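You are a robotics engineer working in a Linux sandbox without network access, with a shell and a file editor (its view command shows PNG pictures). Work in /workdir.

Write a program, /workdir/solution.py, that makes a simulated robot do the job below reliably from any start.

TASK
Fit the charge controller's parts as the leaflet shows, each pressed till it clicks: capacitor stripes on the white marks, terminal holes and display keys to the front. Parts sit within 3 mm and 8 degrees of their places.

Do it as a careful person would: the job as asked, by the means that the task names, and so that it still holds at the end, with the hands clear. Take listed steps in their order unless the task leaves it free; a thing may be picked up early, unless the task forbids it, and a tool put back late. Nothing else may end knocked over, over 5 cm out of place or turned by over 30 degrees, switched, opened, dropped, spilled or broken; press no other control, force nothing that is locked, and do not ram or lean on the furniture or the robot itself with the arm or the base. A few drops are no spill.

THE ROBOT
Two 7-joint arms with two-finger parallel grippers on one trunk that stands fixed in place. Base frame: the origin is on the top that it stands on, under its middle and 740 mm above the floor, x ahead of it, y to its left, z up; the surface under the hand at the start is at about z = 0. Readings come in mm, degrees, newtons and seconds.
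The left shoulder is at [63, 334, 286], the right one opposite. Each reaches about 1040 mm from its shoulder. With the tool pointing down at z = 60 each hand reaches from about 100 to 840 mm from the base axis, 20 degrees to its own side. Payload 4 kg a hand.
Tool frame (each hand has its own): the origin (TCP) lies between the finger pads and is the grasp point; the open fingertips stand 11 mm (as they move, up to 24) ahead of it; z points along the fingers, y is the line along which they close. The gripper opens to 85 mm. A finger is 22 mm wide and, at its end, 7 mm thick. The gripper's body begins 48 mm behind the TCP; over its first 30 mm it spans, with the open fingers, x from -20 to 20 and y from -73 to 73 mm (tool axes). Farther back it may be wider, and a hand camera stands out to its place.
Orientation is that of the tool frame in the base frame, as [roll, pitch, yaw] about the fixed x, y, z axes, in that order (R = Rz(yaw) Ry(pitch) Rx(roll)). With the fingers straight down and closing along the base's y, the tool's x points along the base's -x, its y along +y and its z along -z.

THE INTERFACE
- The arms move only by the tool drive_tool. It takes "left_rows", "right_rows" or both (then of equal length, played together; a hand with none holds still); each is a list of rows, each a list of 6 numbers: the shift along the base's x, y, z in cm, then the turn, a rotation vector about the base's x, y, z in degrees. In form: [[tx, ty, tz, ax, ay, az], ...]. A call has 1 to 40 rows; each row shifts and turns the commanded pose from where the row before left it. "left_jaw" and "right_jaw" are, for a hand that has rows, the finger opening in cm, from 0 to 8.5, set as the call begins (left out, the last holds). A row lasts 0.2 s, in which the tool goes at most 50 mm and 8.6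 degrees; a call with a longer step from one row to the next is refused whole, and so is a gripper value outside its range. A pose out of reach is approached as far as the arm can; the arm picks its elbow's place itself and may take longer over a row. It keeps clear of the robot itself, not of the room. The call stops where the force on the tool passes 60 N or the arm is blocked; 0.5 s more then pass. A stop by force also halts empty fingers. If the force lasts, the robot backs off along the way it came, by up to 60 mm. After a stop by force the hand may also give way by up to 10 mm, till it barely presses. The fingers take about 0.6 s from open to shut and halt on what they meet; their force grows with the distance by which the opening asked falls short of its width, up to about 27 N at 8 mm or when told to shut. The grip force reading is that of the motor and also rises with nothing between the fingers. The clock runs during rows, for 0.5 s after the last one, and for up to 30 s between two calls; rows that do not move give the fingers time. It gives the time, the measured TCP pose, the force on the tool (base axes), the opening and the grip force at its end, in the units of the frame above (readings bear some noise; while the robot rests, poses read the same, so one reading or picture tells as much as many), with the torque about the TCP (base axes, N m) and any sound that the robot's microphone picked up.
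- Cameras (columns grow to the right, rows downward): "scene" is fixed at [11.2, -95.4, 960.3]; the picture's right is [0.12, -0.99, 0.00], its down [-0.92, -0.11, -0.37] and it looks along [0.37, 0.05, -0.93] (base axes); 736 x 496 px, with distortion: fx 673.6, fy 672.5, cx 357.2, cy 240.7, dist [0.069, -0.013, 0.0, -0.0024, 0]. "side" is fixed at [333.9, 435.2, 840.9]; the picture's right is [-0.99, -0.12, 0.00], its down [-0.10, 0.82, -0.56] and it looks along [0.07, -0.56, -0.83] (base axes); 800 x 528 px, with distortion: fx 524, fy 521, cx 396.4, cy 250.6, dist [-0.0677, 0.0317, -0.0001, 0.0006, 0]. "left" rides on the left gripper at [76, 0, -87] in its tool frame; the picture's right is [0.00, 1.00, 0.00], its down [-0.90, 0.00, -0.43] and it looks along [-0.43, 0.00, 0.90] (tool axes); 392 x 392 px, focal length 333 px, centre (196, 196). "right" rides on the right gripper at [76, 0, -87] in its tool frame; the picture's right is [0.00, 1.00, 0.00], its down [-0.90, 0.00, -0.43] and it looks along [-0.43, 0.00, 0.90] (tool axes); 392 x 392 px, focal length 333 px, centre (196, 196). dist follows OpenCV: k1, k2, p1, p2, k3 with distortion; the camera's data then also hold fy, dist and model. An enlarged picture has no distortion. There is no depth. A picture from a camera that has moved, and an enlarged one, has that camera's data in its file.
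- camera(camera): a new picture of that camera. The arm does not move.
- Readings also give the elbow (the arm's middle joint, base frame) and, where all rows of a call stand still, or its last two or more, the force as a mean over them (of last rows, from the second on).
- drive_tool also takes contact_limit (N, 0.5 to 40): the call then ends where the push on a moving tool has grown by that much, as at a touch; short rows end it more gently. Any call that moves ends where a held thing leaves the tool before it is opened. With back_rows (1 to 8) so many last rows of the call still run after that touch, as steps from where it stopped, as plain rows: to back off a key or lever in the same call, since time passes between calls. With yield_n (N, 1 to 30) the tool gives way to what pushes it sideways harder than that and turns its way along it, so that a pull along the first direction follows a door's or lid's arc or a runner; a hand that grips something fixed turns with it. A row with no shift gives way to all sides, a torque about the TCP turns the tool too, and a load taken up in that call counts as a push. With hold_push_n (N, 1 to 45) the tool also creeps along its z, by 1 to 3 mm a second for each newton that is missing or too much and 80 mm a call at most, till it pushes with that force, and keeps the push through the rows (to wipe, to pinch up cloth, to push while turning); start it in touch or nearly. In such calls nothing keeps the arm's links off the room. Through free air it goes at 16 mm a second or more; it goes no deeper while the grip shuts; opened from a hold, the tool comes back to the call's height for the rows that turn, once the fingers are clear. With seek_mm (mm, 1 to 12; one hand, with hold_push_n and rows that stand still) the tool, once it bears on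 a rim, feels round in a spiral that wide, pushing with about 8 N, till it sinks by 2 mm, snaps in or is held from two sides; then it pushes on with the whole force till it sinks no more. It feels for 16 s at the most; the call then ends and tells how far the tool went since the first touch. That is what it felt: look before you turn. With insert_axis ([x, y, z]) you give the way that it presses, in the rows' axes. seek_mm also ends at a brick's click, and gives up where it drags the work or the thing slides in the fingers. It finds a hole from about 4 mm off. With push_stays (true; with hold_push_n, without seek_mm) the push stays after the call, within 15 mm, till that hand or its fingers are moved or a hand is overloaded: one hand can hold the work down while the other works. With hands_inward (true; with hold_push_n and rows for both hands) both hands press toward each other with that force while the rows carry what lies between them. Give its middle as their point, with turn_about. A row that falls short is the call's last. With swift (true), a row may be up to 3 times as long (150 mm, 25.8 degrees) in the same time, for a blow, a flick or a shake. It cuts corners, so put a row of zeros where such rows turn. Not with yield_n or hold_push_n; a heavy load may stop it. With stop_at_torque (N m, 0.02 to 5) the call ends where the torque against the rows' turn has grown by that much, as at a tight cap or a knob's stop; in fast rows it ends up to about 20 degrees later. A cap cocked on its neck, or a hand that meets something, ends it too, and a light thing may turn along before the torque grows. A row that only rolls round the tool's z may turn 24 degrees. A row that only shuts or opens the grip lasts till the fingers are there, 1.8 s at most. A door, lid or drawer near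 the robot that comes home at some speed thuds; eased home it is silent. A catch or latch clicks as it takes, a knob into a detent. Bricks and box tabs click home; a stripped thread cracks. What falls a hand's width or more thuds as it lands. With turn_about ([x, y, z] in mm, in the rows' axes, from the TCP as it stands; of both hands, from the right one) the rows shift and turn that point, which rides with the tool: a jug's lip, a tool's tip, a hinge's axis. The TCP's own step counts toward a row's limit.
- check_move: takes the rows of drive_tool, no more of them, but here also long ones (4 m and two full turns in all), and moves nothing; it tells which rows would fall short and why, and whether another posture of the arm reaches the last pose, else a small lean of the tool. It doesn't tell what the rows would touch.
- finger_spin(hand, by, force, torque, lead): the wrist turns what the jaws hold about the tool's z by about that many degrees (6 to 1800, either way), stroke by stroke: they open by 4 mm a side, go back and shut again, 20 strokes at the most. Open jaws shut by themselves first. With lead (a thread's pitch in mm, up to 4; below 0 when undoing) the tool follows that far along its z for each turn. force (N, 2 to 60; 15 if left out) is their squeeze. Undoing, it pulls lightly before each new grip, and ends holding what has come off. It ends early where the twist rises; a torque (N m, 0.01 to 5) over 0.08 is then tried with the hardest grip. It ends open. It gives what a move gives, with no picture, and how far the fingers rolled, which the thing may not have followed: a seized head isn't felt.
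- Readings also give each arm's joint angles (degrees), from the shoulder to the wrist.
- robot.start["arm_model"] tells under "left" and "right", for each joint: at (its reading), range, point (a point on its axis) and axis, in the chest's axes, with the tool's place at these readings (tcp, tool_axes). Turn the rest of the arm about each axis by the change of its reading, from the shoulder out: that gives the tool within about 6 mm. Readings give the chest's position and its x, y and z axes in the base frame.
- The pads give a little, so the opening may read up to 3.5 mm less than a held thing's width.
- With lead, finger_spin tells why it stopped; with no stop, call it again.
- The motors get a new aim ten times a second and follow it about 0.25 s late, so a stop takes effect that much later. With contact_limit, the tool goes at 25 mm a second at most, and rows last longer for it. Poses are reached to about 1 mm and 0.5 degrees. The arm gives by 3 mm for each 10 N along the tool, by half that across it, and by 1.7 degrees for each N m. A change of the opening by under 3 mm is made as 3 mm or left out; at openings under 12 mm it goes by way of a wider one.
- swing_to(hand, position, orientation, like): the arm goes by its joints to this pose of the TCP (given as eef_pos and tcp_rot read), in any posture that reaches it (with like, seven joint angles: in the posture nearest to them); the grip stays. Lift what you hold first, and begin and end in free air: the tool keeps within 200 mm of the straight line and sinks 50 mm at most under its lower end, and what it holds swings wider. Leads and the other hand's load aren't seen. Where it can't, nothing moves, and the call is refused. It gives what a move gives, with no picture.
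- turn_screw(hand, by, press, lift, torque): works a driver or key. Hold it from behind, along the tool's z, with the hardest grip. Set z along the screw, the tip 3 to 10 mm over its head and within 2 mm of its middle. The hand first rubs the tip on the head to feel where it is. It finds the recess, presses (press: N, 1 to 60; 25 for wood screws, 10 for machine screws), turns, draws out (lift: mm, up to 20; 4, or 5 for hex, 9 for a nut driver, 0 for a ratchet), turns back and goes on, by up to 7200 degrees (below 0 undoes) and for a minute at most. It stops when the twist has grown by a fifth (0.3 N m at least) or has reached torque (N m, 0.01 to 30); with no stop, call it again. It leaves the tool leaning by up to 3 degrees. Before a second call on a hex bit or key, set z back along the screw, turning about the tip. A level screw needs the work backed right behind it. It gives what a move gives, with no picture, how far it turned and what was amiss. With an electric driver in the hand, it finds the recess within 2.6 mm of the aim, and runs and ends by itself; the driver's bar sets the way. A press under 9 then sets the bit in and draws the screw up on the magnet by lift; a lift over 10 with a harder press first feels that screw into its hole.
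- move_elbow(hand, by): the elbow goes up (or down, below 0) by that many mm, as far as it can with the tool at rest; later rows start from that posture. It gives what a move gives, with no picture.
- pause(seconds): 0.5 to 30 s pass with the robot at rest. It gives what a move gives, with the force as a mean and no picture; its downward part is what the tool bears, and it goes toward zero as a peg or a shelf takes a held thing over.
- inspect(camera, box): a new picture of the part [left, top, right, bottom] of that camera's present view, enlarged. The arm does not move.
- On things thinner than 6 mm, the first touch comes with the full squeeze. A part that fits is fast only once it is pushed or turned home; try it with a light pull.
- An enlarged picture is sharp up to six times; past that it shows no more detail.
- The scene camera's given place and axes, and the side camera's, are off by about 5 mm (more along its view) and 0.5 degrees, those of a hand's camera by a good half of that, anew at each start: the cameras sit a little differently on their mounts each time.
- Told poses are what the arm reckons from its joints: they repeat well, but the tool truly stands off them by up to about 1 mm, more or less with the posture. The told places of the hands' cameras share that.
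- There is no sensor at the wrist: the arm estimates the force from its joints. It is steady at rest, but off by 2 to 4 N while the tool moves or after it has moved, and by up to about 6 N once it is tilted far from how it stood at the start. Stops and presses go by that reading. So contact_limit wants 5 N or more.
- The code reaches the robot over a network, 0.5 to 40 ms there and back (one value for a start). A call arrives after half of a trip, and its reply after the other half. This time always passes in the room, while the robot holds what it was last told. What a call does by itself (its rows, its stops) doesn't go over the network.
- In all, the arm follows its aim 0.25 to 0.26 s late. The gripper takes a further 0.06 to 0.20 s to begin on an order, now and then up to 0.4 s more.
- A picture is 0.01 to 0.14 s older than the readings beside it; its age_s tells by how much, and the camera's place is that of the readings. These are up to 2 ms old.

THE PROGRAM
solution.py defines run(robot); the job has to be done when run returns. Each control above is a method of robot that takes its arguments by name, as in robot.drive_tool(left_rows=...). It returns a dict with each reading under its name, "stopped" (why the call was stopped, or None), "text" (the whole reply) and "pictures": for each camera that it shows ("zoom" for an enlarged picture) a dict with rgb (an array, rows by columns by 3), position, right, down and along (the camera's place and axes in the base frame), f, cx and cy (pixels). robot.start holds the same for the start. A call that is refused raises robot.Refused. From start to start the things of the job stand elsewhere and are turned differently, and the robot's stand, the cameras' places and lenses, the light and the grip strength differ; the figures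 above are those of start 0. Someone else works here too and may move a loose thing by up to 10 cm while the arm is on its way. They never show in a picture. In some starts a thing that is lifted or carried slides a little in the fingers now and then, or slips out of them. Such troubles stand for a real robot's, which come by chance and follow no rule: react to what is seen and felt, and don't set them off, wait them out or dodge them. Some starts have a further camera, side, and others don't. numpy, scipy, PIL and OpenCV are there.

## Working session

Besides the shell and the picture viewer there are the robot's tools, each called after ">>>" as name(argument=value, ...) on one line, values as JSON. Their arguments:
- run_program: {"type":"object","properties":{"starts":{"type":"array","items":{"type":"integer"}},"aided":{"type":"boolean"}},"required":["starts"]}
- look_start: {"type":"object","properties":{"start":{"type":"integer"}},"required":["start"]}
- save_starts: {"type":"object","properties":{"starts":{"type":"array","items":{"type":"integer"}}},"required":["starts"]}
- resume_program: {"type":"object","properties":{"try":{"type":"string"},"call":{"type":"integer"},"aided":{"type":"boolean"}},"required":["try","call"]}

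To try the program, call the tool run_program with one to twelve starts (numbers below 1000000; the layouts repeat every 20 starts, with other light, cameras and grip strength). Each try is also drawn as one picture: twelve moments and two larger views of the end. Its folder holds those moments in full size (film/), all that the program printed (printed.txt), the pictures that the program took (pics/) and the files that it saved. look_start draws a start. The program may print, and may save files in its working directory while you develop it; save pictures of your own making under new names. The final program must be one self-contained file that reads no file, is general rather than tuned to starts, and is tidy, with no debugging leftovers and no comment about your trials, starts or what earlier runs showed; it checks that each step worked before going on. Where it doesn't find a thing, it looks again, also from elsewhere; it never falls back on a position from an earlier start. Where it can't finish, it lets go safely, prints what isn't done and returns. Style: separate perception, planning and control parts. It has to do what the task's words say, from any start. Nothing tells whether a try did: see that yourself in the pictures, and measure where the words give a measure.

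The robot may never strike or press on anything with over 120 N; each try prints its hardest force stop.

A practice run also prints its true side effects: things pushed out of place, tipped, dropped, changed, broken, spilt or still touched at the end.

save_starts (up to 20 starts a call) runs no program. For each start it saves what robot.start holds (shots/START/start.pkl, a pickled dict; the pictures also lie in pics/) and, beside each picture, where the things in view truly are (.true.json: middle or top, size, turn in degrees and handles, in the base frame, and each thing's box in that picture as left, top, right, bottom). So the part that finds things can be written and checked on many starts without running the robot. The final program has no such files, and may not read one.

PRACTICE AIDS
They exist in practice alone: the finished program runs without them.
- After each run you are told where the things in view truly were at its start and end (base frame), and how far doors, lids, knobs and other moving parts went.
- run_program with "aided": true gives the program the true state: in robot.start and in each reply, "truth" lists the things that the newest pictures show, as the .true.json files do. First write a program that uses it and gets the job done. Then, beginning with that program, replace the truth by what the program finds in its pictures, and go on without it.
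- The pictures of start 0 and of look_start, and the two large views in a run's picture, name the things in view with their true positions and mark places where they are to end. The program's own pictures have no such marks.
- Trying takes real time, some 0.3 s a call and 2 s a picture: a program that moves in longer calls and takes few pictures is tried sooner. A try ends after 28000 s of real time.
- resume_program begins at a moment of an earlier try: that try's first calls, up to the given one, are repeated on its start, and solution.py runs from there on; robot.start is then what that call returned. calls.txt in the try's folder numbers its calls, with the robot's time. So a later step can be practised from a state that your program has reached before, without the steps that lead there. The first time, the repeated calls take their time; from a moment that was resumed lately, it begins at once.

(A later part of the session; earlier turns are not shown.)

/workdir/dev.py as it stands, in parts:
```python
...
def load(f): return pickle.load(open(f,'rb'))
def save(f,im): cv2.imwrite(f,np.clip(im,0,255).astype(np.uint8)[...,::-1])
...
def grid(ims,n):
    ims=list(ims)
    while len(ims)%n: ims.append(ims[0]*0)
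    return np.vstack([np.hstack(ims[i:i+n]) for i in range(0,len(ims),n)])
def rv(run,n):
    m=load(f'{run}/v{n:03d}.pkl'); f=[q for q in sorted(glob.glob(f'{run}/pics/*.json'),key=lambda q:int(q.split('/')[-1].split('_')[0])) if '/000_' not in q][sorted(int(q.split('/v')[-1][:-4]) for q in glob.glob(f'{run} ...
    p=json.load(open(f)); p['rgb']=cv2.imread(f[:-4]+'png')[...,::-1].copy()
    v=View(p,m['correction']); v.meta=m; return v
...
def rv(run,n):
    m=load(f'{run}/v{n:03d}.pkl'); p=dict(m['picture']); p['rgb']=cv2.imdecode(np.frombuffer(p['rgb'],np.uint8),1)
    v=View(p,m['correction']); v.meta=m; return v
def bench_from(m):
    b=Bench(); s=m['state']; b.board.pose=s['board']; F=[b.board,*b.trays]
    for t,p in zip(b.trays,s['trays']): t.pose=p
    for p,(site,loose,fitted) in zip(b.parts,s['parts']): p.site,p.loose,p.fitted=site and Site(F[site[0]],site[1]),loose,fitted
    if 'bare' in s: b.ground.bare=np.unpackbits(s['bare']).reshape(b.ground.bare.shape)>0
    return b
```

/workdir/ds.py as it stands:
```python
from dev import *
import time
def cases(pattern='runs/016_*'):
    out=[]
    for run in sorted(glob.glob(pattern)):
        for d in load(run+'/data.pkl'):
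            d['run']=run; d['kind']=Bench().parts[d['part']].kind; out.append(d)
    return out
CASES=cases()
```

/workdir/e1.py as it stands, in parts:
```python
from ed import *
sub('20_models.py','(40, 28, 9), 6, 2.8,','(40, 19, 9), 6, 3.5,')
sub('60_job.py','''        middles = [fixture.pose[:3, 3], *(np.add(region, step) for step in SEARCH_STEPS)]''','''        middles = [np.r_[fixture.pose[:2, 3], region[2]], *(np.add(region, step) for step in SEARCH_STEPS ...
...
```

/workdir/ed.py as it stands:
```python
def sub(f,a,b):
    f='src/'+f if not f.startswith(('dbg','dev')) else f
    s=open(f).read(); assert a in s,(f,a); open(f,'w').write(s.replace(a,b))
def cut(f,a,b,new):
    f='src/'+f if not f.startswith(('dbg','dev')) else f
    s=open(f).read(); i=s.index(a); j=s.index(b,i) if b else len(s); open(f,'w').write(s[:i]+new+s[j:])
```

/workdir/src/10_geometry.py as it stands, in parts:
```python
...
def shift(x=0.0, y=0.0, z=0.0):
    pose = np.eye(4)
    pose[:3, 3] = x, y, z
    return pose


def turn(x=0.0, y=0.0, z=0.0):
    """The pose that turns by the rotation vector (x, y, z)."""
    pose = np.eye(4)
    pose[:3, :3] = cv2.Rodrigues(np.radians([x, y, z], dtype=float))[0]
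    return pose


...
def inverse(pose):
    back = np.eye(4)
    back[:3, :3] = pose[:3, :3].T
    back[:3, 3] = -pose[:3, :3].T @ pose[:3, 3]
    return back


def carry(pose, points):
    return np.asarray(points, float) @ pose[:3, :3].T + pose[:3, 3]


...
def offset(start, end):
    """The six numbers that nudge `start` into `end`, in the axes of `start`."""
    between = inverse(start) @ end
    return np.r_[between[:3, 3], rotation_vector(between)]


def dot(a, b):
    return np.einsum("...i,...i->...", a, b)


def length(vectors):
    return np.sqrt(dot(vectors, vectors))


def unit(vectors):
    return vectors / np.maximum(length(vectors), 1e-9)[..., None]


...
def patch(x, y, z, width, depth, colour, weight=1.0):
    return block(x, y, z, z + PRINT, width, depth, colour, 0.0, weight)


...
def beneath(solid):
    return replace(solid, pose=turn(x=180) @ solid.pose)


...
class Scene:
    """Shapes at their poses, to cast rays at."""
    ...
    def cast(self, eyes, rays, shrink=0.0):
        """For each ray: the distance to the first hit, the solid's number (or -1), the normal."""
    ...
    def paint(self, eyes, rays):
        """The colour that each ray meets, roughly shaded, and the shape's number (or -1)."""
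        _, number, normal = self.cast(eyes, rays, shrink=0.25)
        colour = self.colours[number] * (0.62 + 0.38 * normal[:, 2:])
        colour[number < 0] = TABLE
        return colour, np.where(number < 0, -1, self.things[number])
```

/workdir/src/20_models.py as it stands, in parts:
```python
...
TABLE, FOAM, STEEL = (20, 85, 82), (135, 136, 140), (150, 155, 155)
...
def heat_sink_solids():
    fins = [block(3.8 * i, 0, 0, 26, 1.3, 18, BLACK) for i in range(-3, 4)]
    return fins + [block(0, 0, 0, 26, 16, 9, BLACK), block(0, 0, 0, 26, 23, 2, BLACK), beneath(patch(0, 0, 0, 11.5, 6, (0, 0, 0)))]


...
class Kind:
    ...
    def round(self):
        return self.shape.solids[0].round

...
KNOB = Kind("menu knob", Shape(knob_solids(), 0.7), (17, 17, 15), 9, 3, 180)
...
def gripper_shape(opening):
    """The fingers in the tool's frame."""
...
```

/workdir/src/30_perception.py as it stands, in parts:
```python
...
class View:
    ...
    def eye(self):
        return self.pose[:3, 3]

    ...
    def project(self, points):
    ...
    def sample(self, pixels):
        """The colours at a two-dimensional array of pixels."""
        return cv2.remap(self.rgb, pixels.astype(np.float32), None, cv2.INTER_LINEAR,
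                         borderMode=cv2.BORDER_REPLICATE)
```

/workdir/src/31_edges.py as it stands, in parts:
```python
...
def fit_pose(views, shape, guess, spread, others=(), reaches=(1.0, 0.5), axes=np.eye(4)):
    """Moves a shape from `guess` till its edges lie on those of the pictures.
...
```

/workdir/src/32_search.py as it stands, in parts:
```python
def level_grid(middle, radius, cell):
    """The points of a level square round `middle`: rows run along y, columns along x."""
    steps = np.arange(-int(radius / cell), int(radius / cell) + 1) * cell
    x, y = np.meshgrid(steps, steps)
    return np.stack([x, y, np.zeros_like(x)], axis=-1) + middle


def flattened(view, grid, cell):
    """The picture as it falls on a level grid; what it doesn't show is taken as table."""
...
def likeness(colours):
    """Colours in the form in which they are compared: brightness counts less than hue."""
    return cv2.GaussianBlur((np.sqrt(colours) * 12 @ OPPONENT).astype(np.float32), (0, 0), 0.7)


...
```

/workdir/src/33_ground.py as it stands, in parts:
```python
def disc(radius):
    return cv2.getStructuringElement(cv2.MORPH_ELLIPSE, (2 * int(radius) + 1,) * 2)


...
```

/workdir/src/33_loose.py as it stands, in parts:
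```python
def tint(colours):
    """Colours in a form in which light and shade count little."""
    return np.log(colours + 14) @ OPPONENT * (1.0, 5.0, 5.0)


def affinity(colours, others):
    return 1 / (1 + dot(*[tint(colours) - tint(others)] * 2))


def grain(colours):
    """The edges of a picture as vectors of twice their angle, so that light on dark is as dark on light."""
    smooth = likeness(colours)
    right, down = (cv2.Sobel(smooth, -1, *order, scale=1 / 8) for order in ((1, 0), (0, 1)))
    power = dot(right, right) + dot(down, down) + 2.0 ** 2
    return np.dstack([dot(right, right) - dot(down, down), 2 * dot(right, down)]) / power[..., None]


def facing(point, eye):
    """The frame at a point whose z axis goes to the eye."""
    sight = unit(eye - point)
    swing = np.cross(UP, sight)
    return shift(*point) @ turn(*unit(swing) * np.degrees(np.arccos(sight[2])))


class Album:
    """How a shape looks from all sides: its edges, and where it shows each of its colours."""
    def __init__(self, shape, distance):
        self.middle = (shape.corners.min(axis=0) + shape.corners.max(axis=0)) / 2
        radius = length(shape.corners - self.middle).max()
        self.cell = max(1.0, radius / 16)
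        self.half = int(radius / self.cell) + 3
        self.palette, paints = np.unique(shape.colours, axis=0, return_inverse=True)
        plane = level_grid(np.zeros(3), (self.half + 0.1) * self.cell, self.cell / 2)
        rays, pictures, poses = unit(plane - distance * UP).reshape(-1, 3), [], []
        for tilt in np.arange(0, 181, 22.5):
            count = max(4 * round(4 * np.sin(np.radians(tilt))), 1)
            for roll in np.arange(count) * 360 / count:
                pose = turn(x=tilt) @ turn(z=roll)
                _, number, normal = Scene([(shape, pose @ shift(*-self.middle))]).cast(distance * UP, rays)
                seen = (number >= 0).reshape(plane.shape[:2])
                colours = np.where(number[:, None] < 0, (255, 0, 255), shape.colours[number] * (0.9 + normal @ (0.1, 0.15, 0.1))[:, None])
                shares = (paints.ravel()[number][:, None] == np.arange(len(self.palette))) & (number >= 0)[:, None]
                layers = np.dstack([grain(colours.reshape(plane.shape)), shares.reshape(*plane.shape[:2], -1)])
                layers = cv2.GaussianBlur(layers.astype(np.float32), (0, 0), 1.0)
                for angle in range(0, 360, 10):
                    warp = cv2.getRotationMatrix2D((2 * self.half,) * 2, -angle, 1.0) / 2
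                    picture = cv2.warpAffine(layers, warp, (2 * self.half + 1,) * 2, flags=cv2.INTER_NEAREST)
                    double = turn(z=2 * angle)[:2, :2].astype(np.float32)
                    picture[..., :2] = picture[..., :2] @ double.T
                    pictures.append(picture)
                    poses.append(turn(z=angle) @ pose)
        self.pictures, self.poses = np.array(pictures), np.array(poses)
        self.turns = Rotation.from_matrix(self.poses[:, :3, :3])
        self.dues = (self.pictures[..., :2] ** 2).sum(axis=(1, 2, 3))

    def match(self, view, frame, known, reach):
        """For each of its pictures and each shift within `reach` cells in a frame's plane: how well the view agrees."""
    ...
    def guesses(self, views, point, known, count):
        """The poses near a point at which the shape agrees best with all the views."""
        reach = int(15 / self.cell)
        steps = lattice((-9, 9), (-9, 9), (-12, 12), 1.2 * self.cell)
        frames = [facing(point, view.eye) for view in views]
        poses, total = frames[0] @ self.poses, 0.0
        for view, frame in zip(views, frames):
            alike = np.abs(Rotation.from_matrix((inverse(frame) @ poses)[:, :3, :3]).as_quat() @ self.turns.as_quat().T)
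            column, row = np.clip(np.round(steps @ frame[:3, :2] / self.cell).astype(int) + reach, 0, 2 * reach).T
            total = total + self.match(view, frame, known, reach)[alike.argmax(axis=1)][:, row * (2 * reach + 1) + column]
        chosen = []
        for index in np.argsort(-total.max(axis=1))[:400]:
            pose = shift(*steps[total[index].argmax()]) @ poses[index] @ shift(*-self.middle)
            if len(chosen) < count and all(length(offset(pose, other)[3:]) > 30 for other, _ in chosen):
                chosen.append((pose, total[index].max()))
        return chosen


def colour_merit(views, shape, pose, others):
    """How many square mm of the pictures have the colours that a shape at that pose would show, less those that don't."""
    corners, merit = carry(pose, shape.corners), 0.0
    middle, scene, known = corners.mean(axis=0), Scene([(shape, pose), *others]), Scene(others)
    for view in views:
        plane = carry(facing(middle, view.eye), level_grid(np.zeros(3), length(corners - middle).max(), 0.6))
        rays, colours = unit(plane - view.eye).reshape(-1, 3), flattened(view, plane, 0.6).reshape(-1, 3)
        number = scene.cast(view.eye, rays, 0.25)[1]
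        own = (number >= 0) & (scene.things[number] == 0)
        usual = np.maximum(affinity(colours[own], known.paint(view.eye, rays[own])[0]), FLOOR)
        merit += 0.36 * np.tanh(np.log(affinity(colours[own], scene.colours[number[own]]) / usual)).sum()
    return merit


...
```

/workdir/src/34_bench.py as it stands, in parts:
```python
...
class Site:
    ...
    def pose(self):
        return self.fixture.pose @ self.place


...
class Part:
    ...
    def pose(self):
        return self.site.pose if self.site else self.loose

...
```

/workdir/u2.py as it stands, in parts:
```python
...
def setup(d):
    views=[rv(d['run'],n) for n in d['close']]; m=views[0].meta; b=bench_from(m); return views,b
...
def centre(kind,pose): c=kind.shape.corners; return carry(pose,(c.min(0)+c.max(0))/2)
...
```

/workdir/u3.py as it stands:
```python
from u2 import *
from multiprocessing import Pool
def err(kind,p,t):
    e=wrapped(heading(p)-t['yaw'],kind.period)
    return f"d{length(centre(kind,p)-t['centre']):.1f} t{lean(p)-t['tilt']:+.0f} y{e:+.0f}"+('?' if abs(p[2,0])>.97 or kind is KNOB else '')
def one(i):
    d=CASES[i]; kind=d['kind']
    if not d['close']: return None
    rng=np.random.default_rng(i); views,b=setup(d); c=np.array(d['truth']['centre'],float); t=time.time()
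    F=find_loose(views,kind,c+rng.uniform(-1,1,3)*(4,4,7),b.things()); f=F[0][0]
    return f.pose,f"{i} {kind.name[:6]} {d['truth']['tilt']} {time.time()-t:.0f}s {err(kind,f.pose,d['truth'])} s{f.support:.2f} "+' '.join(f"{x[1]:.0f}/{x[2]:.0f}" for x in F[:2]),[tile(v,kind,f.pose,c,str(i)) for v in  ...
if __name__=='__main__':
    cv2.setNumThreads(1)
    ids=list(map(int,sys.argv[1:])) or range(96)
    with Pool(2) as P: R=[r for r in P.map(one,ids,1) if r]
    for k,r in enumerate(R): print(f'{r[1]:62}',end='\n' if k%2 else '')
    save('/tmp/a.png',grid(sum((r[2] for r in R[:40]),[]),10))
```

View /tmp/a.png

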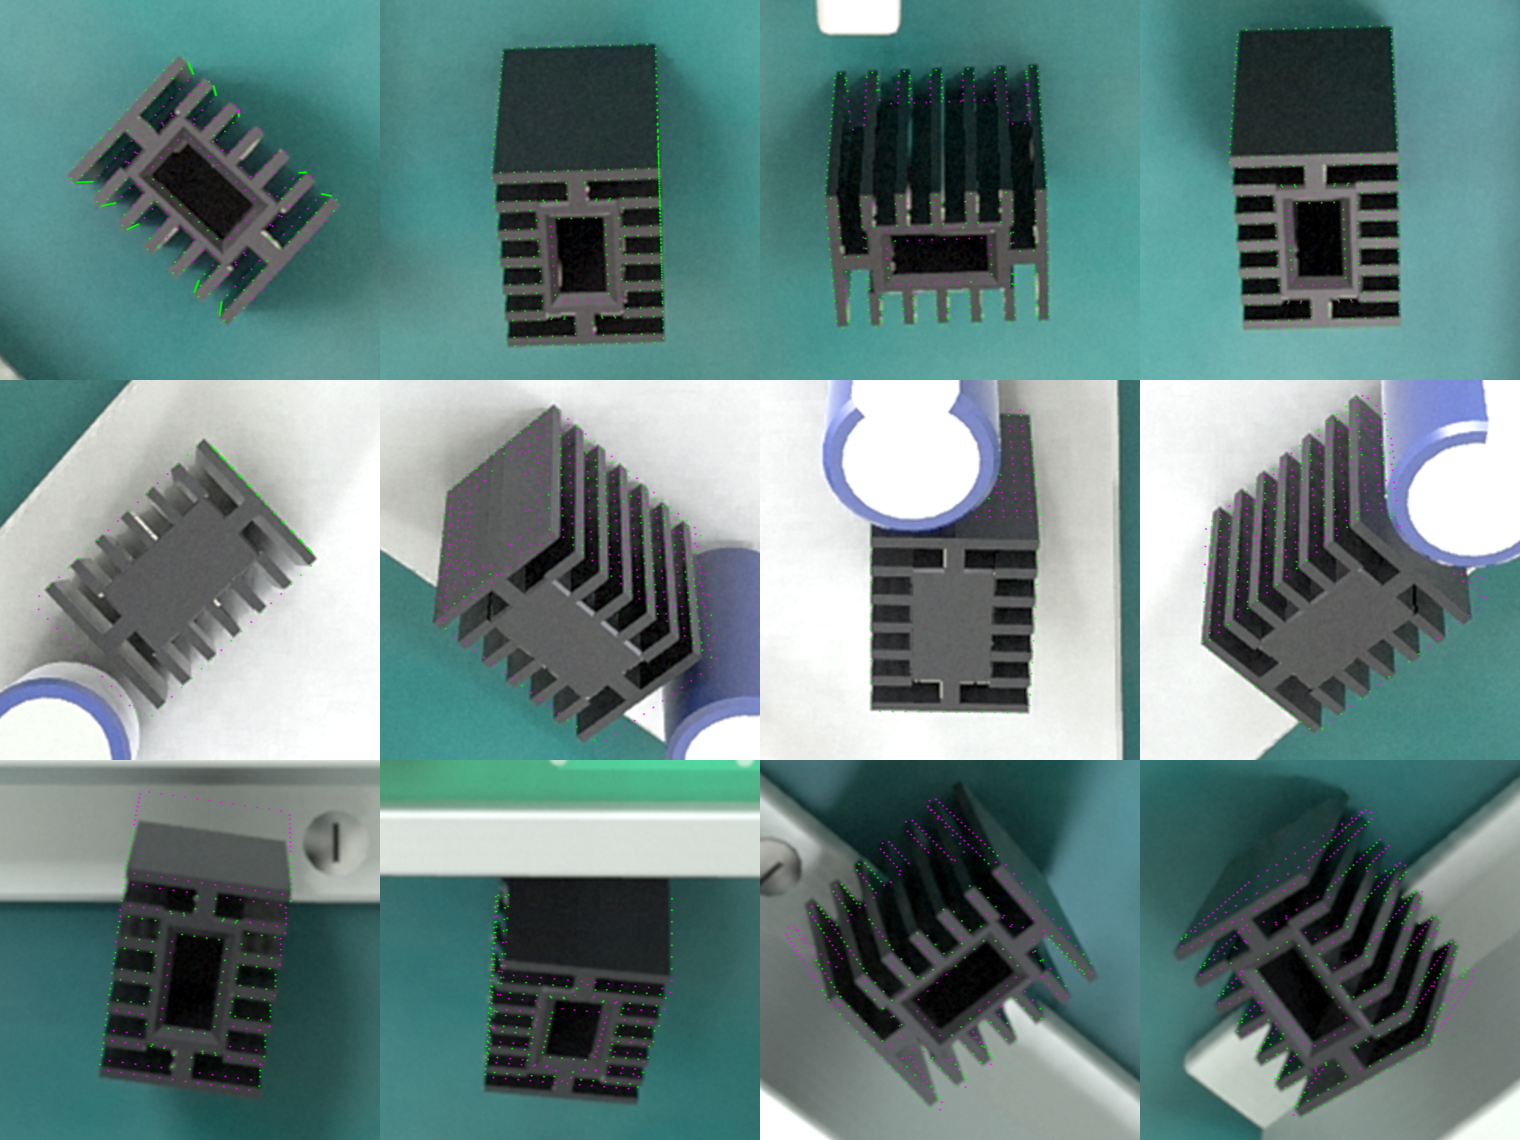

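```bash
cd /workdir && python3 - <<'EOF'
from ed import *
sub('20_models.py',"beneath(patch(0, 0, 0, 11.5, 6, (0, 0, 0)))","beneath(patch(0, 0, 0, 10.8, 5.3, (2, 2, 2)))")
sub('33_loose.py',"if len(chosen) < count and all(length(offset(pose, other)[3:]) > 30 for other, _ in chosen):",
 "if len(chosen) < count and all(np.abs(np.diag(inverse(pose) @ other))[first:3].min() < 0.87 for other, _ in chosen):")
sub('33_loose.py',"        chosen = []\n","        chosen, first = [], 2 * self.round\n")
sub('33_loose.py',"        self.cell = max(1.0, radius / 16)\n","        self.cell, self.round = max(1.0, radius / 16), shape.solids[0].round\n")
cut('33_loose.py',"def colour_merit",None,'''def resemblance(views, shape, pose, others):
    """How well the light and dark within a shape at that pose, and its colours, agree with the pictures: -1 to 1 each."""
    corners, patterns, colourings = carry(pose, shape.corners), [], []
    middle, scene = corners.mean(axis=0), Scene([(shape, pose), *others])
    for view in views:
        plane = carry(facing(middle, view.eye), level_grid(np.zeros(3), length(corners - middle).max(), 0.5))
        painted, things = scene.paint(view.eye, unit(plane - view.eye).reshape(-1, 3))
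        own = cv2.erode((things == 0).reshape(plane.shape[:2]).astype(np.uint8), disc(1)) > 0
        pictures = painted.reshape(plane.shape), flattened(view, plane, 0.5)
        if own.sum() > 50:
            model, seen = (tones - tones.mean(axis=0) for tones in (likeness(each)[own] for each in pictures))
            patterns.append(dot(model, seen).mean() / np.sqrt((dot(model, model).mean() + 9) * (dot(seen, seen).mean() + 9)))
            colourings.append(affinity(*(each[own] for each in pictures)).mean())
    return np.mean(patterns or 0), np.mean(colourings or 0)


def find_loose(views, kind, point, others):
    """A part that lies in any attitude near a point, from pictures of several sides."""
    shape = kind.shape

    def settle(guess):
        fit = fit_pose(views, shape, guess, (3, 3, 3, 8, 8, 8), others, (2.5, 1.5, 1.0, 0.5))
        return fit, *resemblance(views, shape, fit.pose, others)
    def rank(f): return f[0].support + CW * f[1]
    guesses = Album(shape, 200).guesses(views, point, Scene(others), 3)
    first = [settle(guess) for guess,_ in guesses]
    best = max(first, key=rank)[0]
    middle = shift(z=kind.size[2] / 2)
    if best.support < 0.7:
        best = max(first + [settle(best.pose @ middle @ turn(*axis) @ inverse(middle)) for axis in np.r_[np.eye(3), -np.eye(3)] * 10], key=rank)[0]
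    rolls = range(0, 360, 30 if kind.round else 180)
    flips = [middle @ turn(x=flip) @ turn(z=roll) @ inverse(middle) for flip in (0, 180) for roll in rolls if roll < kind.period]
    return sorted([settle(best.pose @ flip) for flip in flips], key=rank, reverse=True)

FLOOR, COLOUR, DUE, CW = 0.2, 0.15, 0.3, 0.5
''')
s=open('u3.py').read()
s=s.replace('''s{f.support:.2f} "+' '.join(f"{x[1]:.0f}/{x[2]:.0f}" for x in F[:2])''','''c{F[0][2]*100:.0f} "+' '.join(f"{x[0].support*100:.0f}/{x[1]*100:.0f}" for x in [F[0],next(y for y in F+F[-1:] if y is F[-1] or length(offset(y[0].pose,f.pose)[3:])>20 and (kind is not KNOB or y[0].pose[:3,2]@f.pose[:3,2]<.9))])''').replace(':62}',':56}')
open('u3.py','w').write(s)
EOF
export OMP_NUM_THREADS=1 OPENBLAS_NUM_THREADS=1; time python3 u3.py
```

```text
0 red fu 90 3s d0.8 t-2 y-73? c44 75/82 68/51           1 green  180 5s d0.4 t-1 y-0 c67 64/44 56/32            
2 blue t 0 3s d1.2 t+1 y-0 c44 80/84 63/49              3 ring c 89 4s d0.6 t+0 y-15? c49 75/83 21/56           
4 heat s 0 5s d1.2 t+0 y+0 c68 74/54 65/-5              5 heat s 90 7s d0.9 t+0 y-73? c85 62/40 61/39           
6 capaci 90 11s d0.2 t+0 y-0 c36 83/67 75/59            7 capaci 90 12s d0.3 t-0 y+0 c40 84/59 76/48            
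8 capaci 12 10s d1.3 t-1 y+1 c52 56/72 46/65            9 red fu 90 3s d1.9 t-3 y+0 c49 73/86 68/63             
10 buzzer 90 4s d1.8 t+2 y+7 c77 52/67 50/67            11 grey t 180 5s d1.9 t-2 y+0 c91 65/57 57/55           
12 blue t 0 5s d1.7 t+0 y-0 c49 91/85 66/53             13 ring c 107 5s d1.8 t+0 y-2 c47 77/78 15/16           
14 capaci 180 9s d1.3 t-1 y+0 c38 50/65 40/64           16 yellow 90 3s d1.5 t-3 y-1 c54 74/87 66/67            
17 green  90 4s d1.5 t+2 y-168? c73 64/60 54/58         18 grey t 90 3s d1.3 t-0 y-78? c70 82/62 65/61          
19 menu k 0 3s d2.0 t+2 y+75? c93 80/65 41/39           20 relay 90 4s d1.9 t-0 y-0 c62 78/81 70/72             
21 heat s 90 3s d1.8 t-0 y+1 c74 79/38 76/19            22 heat s 101 7s d1.9 t-0 y+1? c87 72/45 70/32          
23 capaci 90 12s d1.8 t-1 y-0 c44 61/65 58/46           24 yellow 90 4s d2.0 t-3 y+0 c52 65/92 64/88            
25 green  0 6s d1.9 t+1 y-0 c64 68/77 59/50             26 blue t 0 4s d1.7 t+1 y+0 c60 75/81 62/55             
27 relay 109 4s d2.2 t+0 y+0 c35 83/70 81/71            28 relay 147 4s d2.1 t-0 y+0 c57 74/51 72/39            
29 ring c 89 4s d1.1 t+0 y+10? c54 85/82 15/3           30 heat s 180 4s d2.1 t-0 y+0 c74 74/68 75/31           
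31 capaci 90 10s d1.3 t-0 y+0 c62 66/85 54/83           32 capaci 90 11s d1.0 t-0 y+0 c44 60/47 54/29           
33 buzzer 35 3s d1.3 t+2 y-2 c77 80/61 80/60            34 displa 180 6s d2.0 t-0 y-0 c52 77/70 69/64           
35 green  0 4s d1.7 t+1 y-0 c59 78/77 67/51             36 blue t 0 5s d0.8 t+0 y-0 c64 92/79 76/46             
37 relay 90 5s d1.3 t+0 y+0 c55 84/75 77/71             38 capaci 90 14s d1.8 t-0 y+0 c63 58/86 54/89           
39 capaci 90 11s d1.6 t+0 y-1 c45 84/50 76/27           40 capaci 90 7s d0.6 t-1 y+0 c49 68/51 63/40            
41 red fu 90 4s d2.2 t+1 y+0 c54 82/94 67/84            42 yellow 90 3s d1.4 t+1 y-0 c22 76/82 68/49            
43 buzzer 90 4s d1.6 t+0 y-2 c73 50/65 55/46            44 displa 23 6s d1.9 t+0 y-1 c69 87/89 34/20            
45 grey t 90 6s d2.0 t-1 y+1 c79 66/64 61/33            46 menu k 0 3s d2.3 t+1 y-85? c83 72/54 40/34           
47 relay 90 3s d0.7 t+1 y-1 c36 80/74 69/66             48 ring c 89 3s d1.1 t+0 y+26? c48 91/84 15/24          
49 heat s 0 3s d1.3 t+0 y-0 c87 72/26 66/-0             50 heat s 163 5s d1.4 t+0 y-1 c82 53/62 52/20           
51 capaci 180 8s d1.2 t-1 y+0 c47 61/33 48/40           52 capaci 90 7s d0.9 t+1 y-0 c45 84/67 78/43            
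53 red fu 90 2s d1.5 t+1 y+1 c52 81/93 71/49            54 buzzer 133 3s d1.4 t-1 y+1 c78 68/61 68/61           
55 displa 8 4s d0.7 t-0 y-0 c69 75/86 41/10             56 grey t 0 3s d1.5 t+1 y+0 c77 81/49 74/53             
57 menu k 0 3s d1.8 t+1 y+15? c91 87/69 42/40           58 relay 90 3s d1.4 t-0 y+1 c64 93/80 90/71             
59 relay 90 3s d1.8 t-0 y-0 c65 93/87 90/81             60 ring c 95 7s d1.4 t-2 y+1 c50 57/70 12/63            
61 heat s 0 5s d1.1 t+0 y+0 c88 74/36 72/6              62 heat s 90 7s d1.2 t+1 y+0 c71 50/21 51/18            
63 capaci 90 10s d1.9 t+0 y+1 c56 72/94 65/89           64 yellow 90 4s d2.1 t+1 y-0 c58 90/94 76/74            
65 buzzer 90 5s d1.0 t+0 y-0 c76 69/69 65/66            66 green  90 5s d2.1 t-1 y+1 c63 60/58 44/32            
67 grey t 90 6s d2.1 t+1 y-93? c84 52/63 43/58          68 menu k 90 5s d1.4 t+1 y+0? c96 68/73 43/74           
69 relay 90 4s d1.7 t-0 y-0 c55 85/79 84/76             70 heat s 166 7s d1.1 t-0 y-1 c82 72/58 72/24           
71 capaci 90 14s d1.6 t+0 y-0 c51 55/68 56/57           72 capaci 107 13s d1.4 t-1 y-2 c41 46/48 28/54          
73 red fu 90 3s d1.2 t+5 y+1 c57 76/92 62/88            74 buzzer 180 6s d1.2 t-1 y+2 c59 65/49 64/35           
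75 displa 168 6s d1.4 t+0 y-0 c35 79/65 72/65           76 grey t 0 4s d1.2 t+1 y-0 c76 88/46 82/52             
77 blue t 0 4s d1.7 t+1 y-0 c49 79/81 63/52             78 menu k 0 3s d2.1 t+1 y-57? c90 79/70 39/39           
79 relay 90 4s d1.3 t+0 y+0 c68 81/84 79/79             80 ring c 98 7s d1.8 t-0 y+0 c52 64/81 20/29            
81 heat s 0 6s d0.9 t+1 y+0 c88 65/26 62/-3             82 heat s 90 4s d1.7 t+0 y-67? c89 85/22 82/17          
83 capaci 90 12s d1.9 t+1 y+0 c32 56/39 45/40           84 red fu 180 3s d2.4 t-0 y+0 c48 88/75 84/28           
85 yellow 90 3s d1.1 t+1 y-1 c41 83/89 71/52            86 buzzer 90 4s d1.5 t+2 y-78? c64 61/58 61/20          
87 displa 19 5s d1.9 t-0 y-0 c69 70/90 37/4             88 green  0 3s d1.3 t+1 y-0 c65 75/78 72/52             
89 blue t 90 3s d1.4 t+2 y-0 c43 77/85 78/24            90 menu k 0 3s d2.1 t+1 y+17? c84 86/66 40/43           
91 relay 23 3s d1.1 t+0 y-1 c36 81/73 81/32             92 ring c 66 7s d1.8 t-0 y-0 c52 63/81 17/25            
93 capaci 90 9s d2.1 t+0 y+0 c60 79/91 72/92            94 capaci 90 13s d1.5 t+1 y+1 c59 67/91 64/83           
95 capaci 90 11s d2.1 t-0 y+0 c39 66/69 61/58           
real	4m28.715s
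user	8m3.941s
sys	0m34.499s
```

```bash
cd /workdir && cat > u5.py <<'EOF'
from u2 import *
from multiprocessing import Pool
def one(i):
    d=CASES[i]; kind=d['kind']
    if not d['close']: return None
    rng=np.random.default_rng(i); views,b=setup(d); c=np.array(d['truth']['centre'],float)
    return find_loose(views,kind,c+rng.uniform(-1,1,3)*(4,4,7),b.things())[0][0].pose
if __name__=='__main__':
    cv2.setNumThreads(1)
    with Pool(2) as P: pickle.dump(P.map(one,range(96),1),open('poses016.pkl','wb'))
EOF
export OMP_NUM_THREADS=1 OPENBLAS_NUM_THREADS=1; time python3 u5.py
cat > u1.py <<'EOF'
from ds import *
ims=[]
for i in map(int,sys.argv[1:]):
    d=CASES[i]; v=rv(d['run'],d['over'][0]); im=np.clip(v.rgb,0,255).astype(np.uint8).copy()
    if d['truth']: cv2.circle(im,tuple(v.project(np.array(d['truth']['centre'],float)).astype(int)),22,(255,0,255))
    cv2.putText(im,str(i),(2,14),0,.5,(255,255,255)); ims.append(im)
save('/tmp/a.png',grid(ims,4))
EOF
python3 u1.py 18 19 15 14 67 76 74 86
```

```text
real	3m56.735s
user	7m10.942s
sys	0m28.171s
```

View /tmp/a.png

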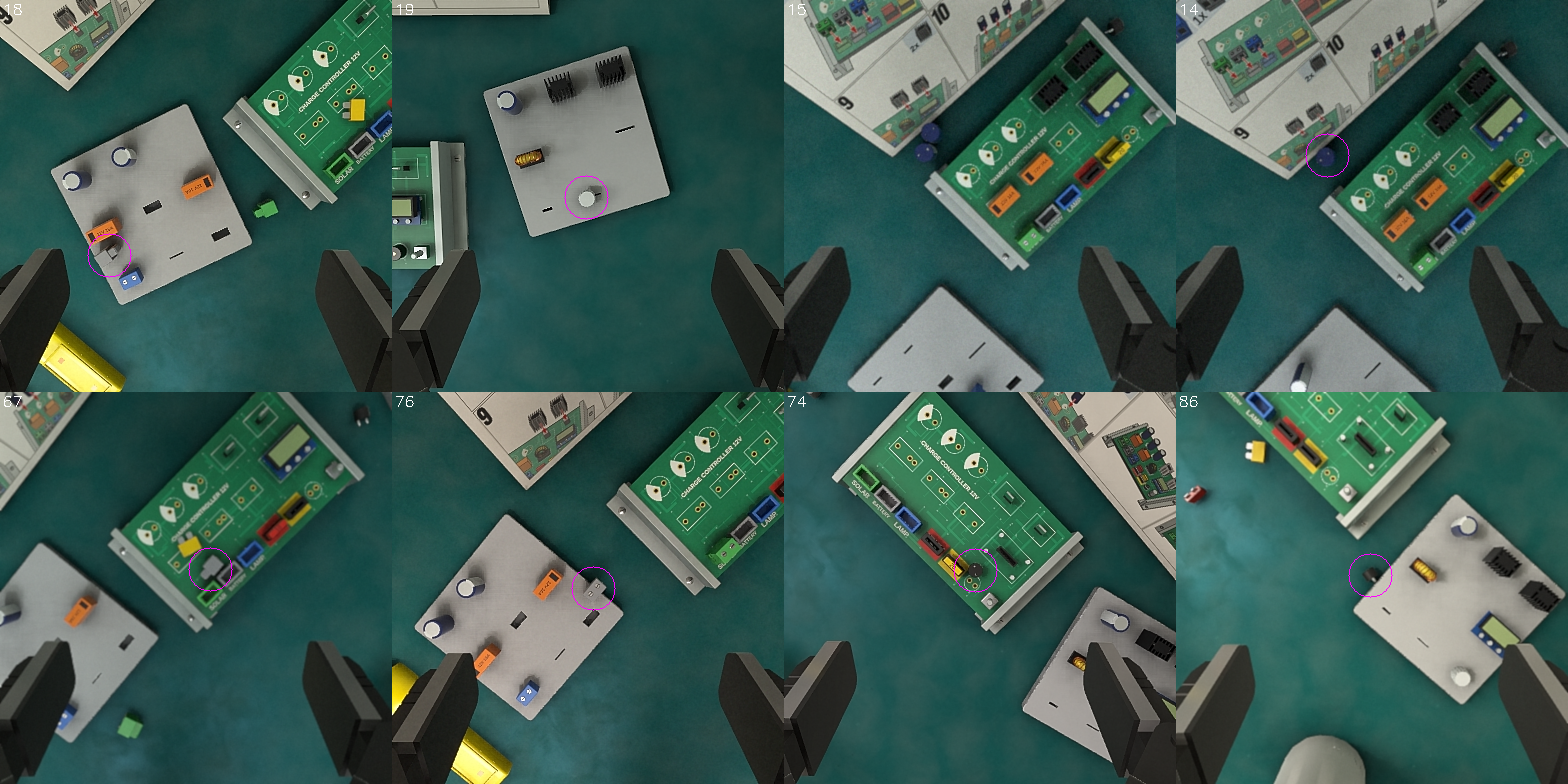

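```bash
cd /workdir && cat >> src/33_loose.py <<'EOF'


def sightings(view, album, others, count=16):
    """The places where a picture may show the album's shape besides the known things, with their scores."""
    known, step = Scene(others), max(view.size[0] // 200, 2)
    pixels = np.dstack(np.meshgrid(*(np.arange(0, size, step) for size in view.size))).astype(float)
    rays, colours = view.rays(pixels), view.sample(pixels)
    behind = np.array([known.paint(view.eye, row)[0] for row in rays])
    usual = np.maximum(affinity(colours, behind), FLOOR)
    hue = np.max([affinity(colours, paint) for paint in album.palette[album.shares > 0.15]], axis=0)
    strange = length(grain(colours)) - cv2.dilate(length(grain(behind)), disc(1))
    sigma = 4 * view.focal[0] / view.eye[2] / step
    evidence = cv2.GaussianBlur(np.maximum(hue - usual, 0) + EW * hue * np.maximum(strange, 0), (0, 0), sigma)
    peaks = np.argwhere(evidence == cv2.dilate(evidence, disc(2 * sigma)))
    found = []
    for row, column in sorted(peaks, key=lambda peak: -evidence[tuple(peak)])[:count]:
        ray = rays[row, column]
        distance = min(known.cast(view.eye, ray[None])[0][0], view.eye[2] / -ray[2])
        frame = facing(view.eye + ray * (distance - 10), view.eye)
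        scores = album.match(view, frame, known, 6).max(axis=0)
        down, right = np.array(divmod(scores.argmax(), 13)) - 6
        found.append((scores.max(), carry(frame, np.array([right, down, 0]) * album.cell), evidence[row,column]))
    return found
EW=1.0
EOF
python3 - <<'EOF'
from ed import *
sub('33_loose.py',"        self.dues =","        self.shares = self.pictures[..., 2:].sum(axis=(0, 1, 2)) / self.pictures[..., 2:].sum()\n        self.dues =")
EOF
cat > u6.py <<'EOF'
from u2 import *
from multiprocessing import Pool
POSES=load('poses016.pkl')
def others_of(i,v):
    d=CASES[i]; b=bench_from(v.meta)
    return b.things()+[(CASES[j]['kind'].shape,POSES[j]) for j in range(i) if CASES[j]['run']==d['run'] and POSES[j] is not None]+[(gripper_shape(v.meta['opening']),v.tool)]
def one(i):
    d=CASES[i]; kind=d['kind']
    if not d['close']: return None
    v=rv(d['run'],d['over'][0]); c=centre(kind,POSES[i]); t=time.time()
    S=sightings(v,Album(kind.shape,250),others_of(i,v))
    ok=[length(np.cross(p-c,unit(c-v.eye)))<7 for s,p,e in S]
    if not any(ok): return f"{i} {kind.name[:6]} MISS px{v.project(c).round()}"
    k=ok.index(True); o=np.argsort([-s for s,p,e in S]); r=[ok[j] for j in o].index(True); j=o[r]
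    return f"{i} {kind.name[:6]} ev{k} r{r} {S[j][0]:.0f}/{max(s for (s,p,e),y in zip(S,ok) if not y):.0f} d{length((S[j][1]-c)[:2]):.0f},{(S[j][1]-c)[2]:.0f}"
if __name__=='__main__':
    cv2.setNumThreads(1)
    ids=list(map(int,sys.argv[1:])) or range(96)
    with Pool(2) as P: R=[r for r in P.map(one,ids,1) if r]
    for k,r in enumerate(R): print(f'{r:34}',end='\n' if k%4==3 else '')
EOF
export OMP_NUM_THREADS=1 OPENBLAS_NUM_THREADS=1; time python3 u6.py
```

```text
0 red fu ev0 r1 35/36 d1,0        1 green  ev0 r0 91/22 d0,-1       2 blue t ev0 r0 83/-13 d3,-14     3 ring c MISS px[397. 364.]       
4 heat s ev0 r5 51/76 d3,-3       5 heat s ev0 r0 77/65 d4,-1       6 capaci MISS px[210. 201.]       7 capaci MISS px[190. 187.]       
8 capaci ev1 r0 70/54 d1,-7       9 red fu ev0 r0 84/31 d0,9        10 buzzer ev13 r2 35/41 d1,5      11 grey t ev0 r0 102/88 d1,-0     
12 blue t ev0 r0 84/-19 d1,-1     13 ring c MISS px[246. 354.]      14 capaci MISS px[151. 157.]      16 yellow ev0 r0 105/22 d1,6      
17 green  ev0 r0 91/24 d0,-0      18 grey t ev13 r15 18/79 d1,0     19 menu k ev5 r2 18/29 d4,4       20 relay ev0 r0 68/-10 d2,2       
21 heat s ev0 r0 135/81 d2,3      22 heat s ev0 r0 83/76 d5,-4      23 capaci MISS px[198. 169.]      24 yellow ev4 r0 65/57 d1,8       
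25 green  ev8 r0 67/27 d3,-12     26 blue t ev0 r0 113/-23 d3,-1    27 relay ev0 r0 40/19 d8,-9       28 relay MISS px[201. 190.]       
29 ring c ev10 r14 6/46 d147,260  30 heat s ev0 r0 77/77 d2,-3      31 capaci MISS px[213. 138.]      32 capaci MISS px[212. 211.]      
33 buzzer MISS px[192. 192.]      34 displa ev0 r0 152/59 d0,3      35 green  ev0 r0 83/21 d1,-1      36 blue t ev0 r0 107/-15 d5,-2    
37 relay ev0 r0 116/30 d1,3       38 capaci MISS px[175. 240.]      39 capaci MISS px[228. 207.]      40 capaci MISS px[247. 144.]      
41 red fu ev0 r0 72/32 d0,9       42 yellow ev2 r0 96/46 d2,7       43 buzzer MISS px[208. 195.]      44 displa ev0 r0 88/54 d4,4       
45 grey t ev1 r0 141/87 d1,2      46 menu k MISS px[191. 195.]      47 relay ev0 r0 123/76 d1,3       48 ring c MISS px[280. 274.]      
49 heat s ev2 r9 16/61 d3,-3      50 heat s ev0 r0 100/63 d1,-5     51 capaci MISS px[151. 230.]      52 capaci MISS px[210. 203.]      
53 red fu ev0 r0 67/18 d2,9       54 buzzer ev0 r0 39/28 d1,1       55 displa ev0 r0 137/62 d2,2      56 grey t MISS px[198. 194.]      
57 menu k ev2 r0 106/49 d1,4      58 relay ev0 r0 116/-10 d7,-27    59 relay ev0 r0 108/6 d5,3        60 ring c ev0 r0 153/38 d0,3      
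61 heat s ev0 r2 34/62 d4,-2      62 heat s ev0 r8 36/73 d2,3       63 capaci ev0 r0 105/59 d1,0      64 yellow ev0 r0 99/39 d0,8       
65 buzzer ev0 r0 54/14 d3,3       66 green  ev0 r0 110/21 d1,5      67 grey t ev7 r0 85/68 d2,-1      68 menu k ev0 r0 122/45 d0,3      
69 relay ev1 r1 106/124 d2,4      70 heat s ev2 r0 63/58 d7,-8      71 capaci MISS px[139. 194.]      72 capaci MISS px[229. 263.]      
73 red fu ev0 r0 79/36 d1,8       74 buzzer ev4 r3 37/42 d0,4       75 displa MISS px[231. 207.]      76 grey t ev11 r15 34/82 d7,-13   
77 blue t ev0 r0 102/-20 d1,-2    78 menu k ev0 r0 100/48 d0,4      79 relay ev0 r0 119/5 d1,4        80 ring c MISS px[154. 191.]      
81 heat s ev0 r13 23/94 d3,-3     82 heat s ev0 r5 61/92 d5,-2      83 capaci MISS px[208. 216.]      84 red fu ev0 r0 43/38 d3,3       
85 yellow ev0 r0 95/25 d1,7       86 buzzer ev0 r0 51/17 d2,4       87 displa ev0 r0 150/65 d2,3      88 green  ev8 r0 76/23 d2,-12     
89 blue t ev0 r0 135/-21 d1,3     90 menu k ev9 r5 37/44 d4,4       91 relay ev0 r0 77/34 d1,-2       92 ring c ev0 r0 120/34 d0,0      
93 capaci ev1 r0 143/58 d1,2      94 capaci ev1 r0 118/58 d2,2      95 capaci MISS px[266. 112.]      
real	1m26.034s
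user	2m39.795s
sys	0m7.722s
```

```bash
cd /workdir && cat > u7.py <<'EOF'
from u6 import *
from collections import defaultdict
D=defaultdict(list); G=defaultdict(list)
for i,d in enumerate(CASES):
    if not d['close']: continue
    for n in d['over']+d['close'][:2]:
        v=rv(d['run'],n); oth=others_of(i,v); sc=Scene([(d['kind'].shape,POSES[i])]+oth)
        px=np.dstack(np.meshgrid(*(np.arange(2,392,4),)*2)).astype(float); R=v.rays(px); col=v.sample(px)
        num=np.array([sc.cast(v.eye,r,.25)[1] for r in R]); C=np.where(num[...,None]<0,TABLE,sc.colours[num])
        for c in np.unique(C.reshape(-1,3),axis=0):
            m=cv2.erode((C==c).all(-1).astype(np.uint8),np.ones((2,2)))>0
            if m.sum()>12:
                D[tuple(c.astype(int).tolist())].append(np.median(col[m],0))
                if tuple(c) in(TABLE,FOAM): G[d['run'][-2:],v.meta['camera'][0],tuple(c)==FOAM].append(np.median(col[m],0))
for c,x in sorted(D.items(),key=lambda e:-len(e[1])):
    x=np.array(x); t=tint(x)-tint(np.array(c,float))
    if len(x)>5: print(c,len(x),np.median(x,0).round(),'dt',np.median(t,0).round(2),'sd',t.std(0).round(2))
for k in sorted(G):
    if k[2]: print(k[:2],np.median(G[k],0).round(),np.std(G[k],0).round(),np.median(G[k[:2]+(False,)],0).round())
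EOF
export OMP_NUM_THREADS=2; time python3 u7.py
```

```text
(20, 85, 82) 280 [33. 77. 74.] dt [0.05 1.42 0.89] sd [0.17 0.33 0.21]
(150, 155, 155) 241 [124. 129. 120.] dt [-0.17 -0.06  0.23] sd [0.26 0.58 0.35]
(135, 136, 140) 226 [166. 164. 160.] dt [0.14 0.02 0.25] sd [0.17 0.09 0.13]
(28, 28, 30) 216 [40. 40. 38.] dt [ 0.19 -0.03  0.41] sd [0.24 0.39 0.63]
(35, 115, 72) 151 [ 50. 122.  83.] dt [0.13 0.56 0.13] sd [0.17 0.58 0.23]
(195, 98, 28) 98 [199. 113.  44.] dt [ 0.13 -0.37 -1.08] sd [0.18 0.25 0.88]
(195, 200, 198) 98 [187. 188. 180.] dt [-0.06  0.05  0.16] sd [0.28 0.35 0.38]
(100, 102, 102) 95 [101. 100.  87.] dt [-0.04  0.09  0.37] sd [0.19 0.09 0.15]
(42, 88, 172) 75 [ 53.  89. 145.] dt [0.02 0.58 1.22] sd [0.29 0.45 0.6 ]
(36, 42, 105) 63 [43. 52. 90.] dt [ 0.06 -0.06  1.19] sd [0.17 0.34 0.49]
(135, 160, 105) 62 [144. 161. 106.] dt [0.03 0.21 0.01] sd [0.12 0.1  0.17]
(115, 120, 128) 51 [121. 127. 124.] dt [0.03 0.09 0.41] sd [0.3  0.17 0.2 ]
(62, 150, 62) 49 [ 76. 148.  77.] dt [ 0.1   0.45 -0.54] sd [0.25 0.9  0.81]
(175, 35, 35) 34 [176.  50.  42.] dt [ 0.12 -1.15 -0.07] sd [0.26 0.75 0.62]
(170, 115, 35) 30 [155. 106.  40.] dt [-0.01  0.   -0.84] sd [0.14 0.24 0.33]
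(195, 165, 20) 25 [194. 164.  32.] dt [ 0.07 -0.04 -1.27] sd [0.26 0.87 2.01]
(51, 54, 57) 13 [44. 47. 46.] dt [-0.11  0.13  0.34] sd [0.23 0.09 0.13]
(27, 67, 27) 11 [18. 52. 19.] dt [-0.18  0.11 -0.18] sd [0.19 0.41 0.24]
(18, 39, 77) 10 [18. 34. 65.] dt [-0.05  0.07  0.33] sd [0.18 0.55 0.69]
(2, 2, 2) 6 [2. 2. 2.] dt [ 0. -0.  0.] sd [0.06 0.1  0.08]
('40', 'l') [155. 151. 144.] [11. 11. 11.] [29. 68. 64.]
('40', 'r') [154. 151. 144.] [15. 14. 14.] [30. 73. 67.]
('41', 'l') [153. 159. 158.] [7. 7. 8.] [36. 80. 80.]
('41', 'r') [143. 152. 154.] [12. 13. 13.] [31. 78. 81.]
('42', 'l') [170. 169. 160.] [14. 14. 13.] [32. 80. 76.]
('42', 'r') [145. 149. 142.] [11. 12. 12.] [29. 70. 65.]
('43', 'l') [156. 155. 156.] [28. 27. 28.] [31. 73. 73.]
('43', 'r') [164. 157. 154.] [20. 18. 17.] [38. 84. 80.]
('44', 'l') [173. 175. 177.] [13. 13. 13.] [29. 76. 75.]
('44', 'r') [170. 176. 178.] [8. 9. 9.] [28. 72. 72.]
('46', 'l') [202. 199. 194.] [14. 14. 13.] [37. 90. 85.]
('46', 'r') [203. 206. 205.] [15. 16. 15.] [ 46. 108. 104.]
('47', 'l') [159. 156. 149.] [12. 12. 11.] [30. 70. 66.]
('47', 'r') [178. 180. 174.] [13. 14. 13.] [37. 88. 83.]
('48', 'l') [145. 151. 147.] [42. 43. 43.] [26. 66. 66.]
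('48', 'r') [159. 163. 162.] [27. 27. 27.] [29. 70. 68.]
('49', 'l') [166. 160. 152.] [14. 14. 14.] [31. 74. 68.]
('49', 'r') [156. 151. 148.] [14. 13. 13.] [34. 74. 72.]
('51', 'l') [225. 219. 205.] [17. 18. 18.] [ 48. 108.  99.]
('51', 'r') [184. 180. 169.] [13. 12. 12.] [40. 88. 81.]
real	0m11.535s
user	0m11.457s
sys	0m0.263s
```

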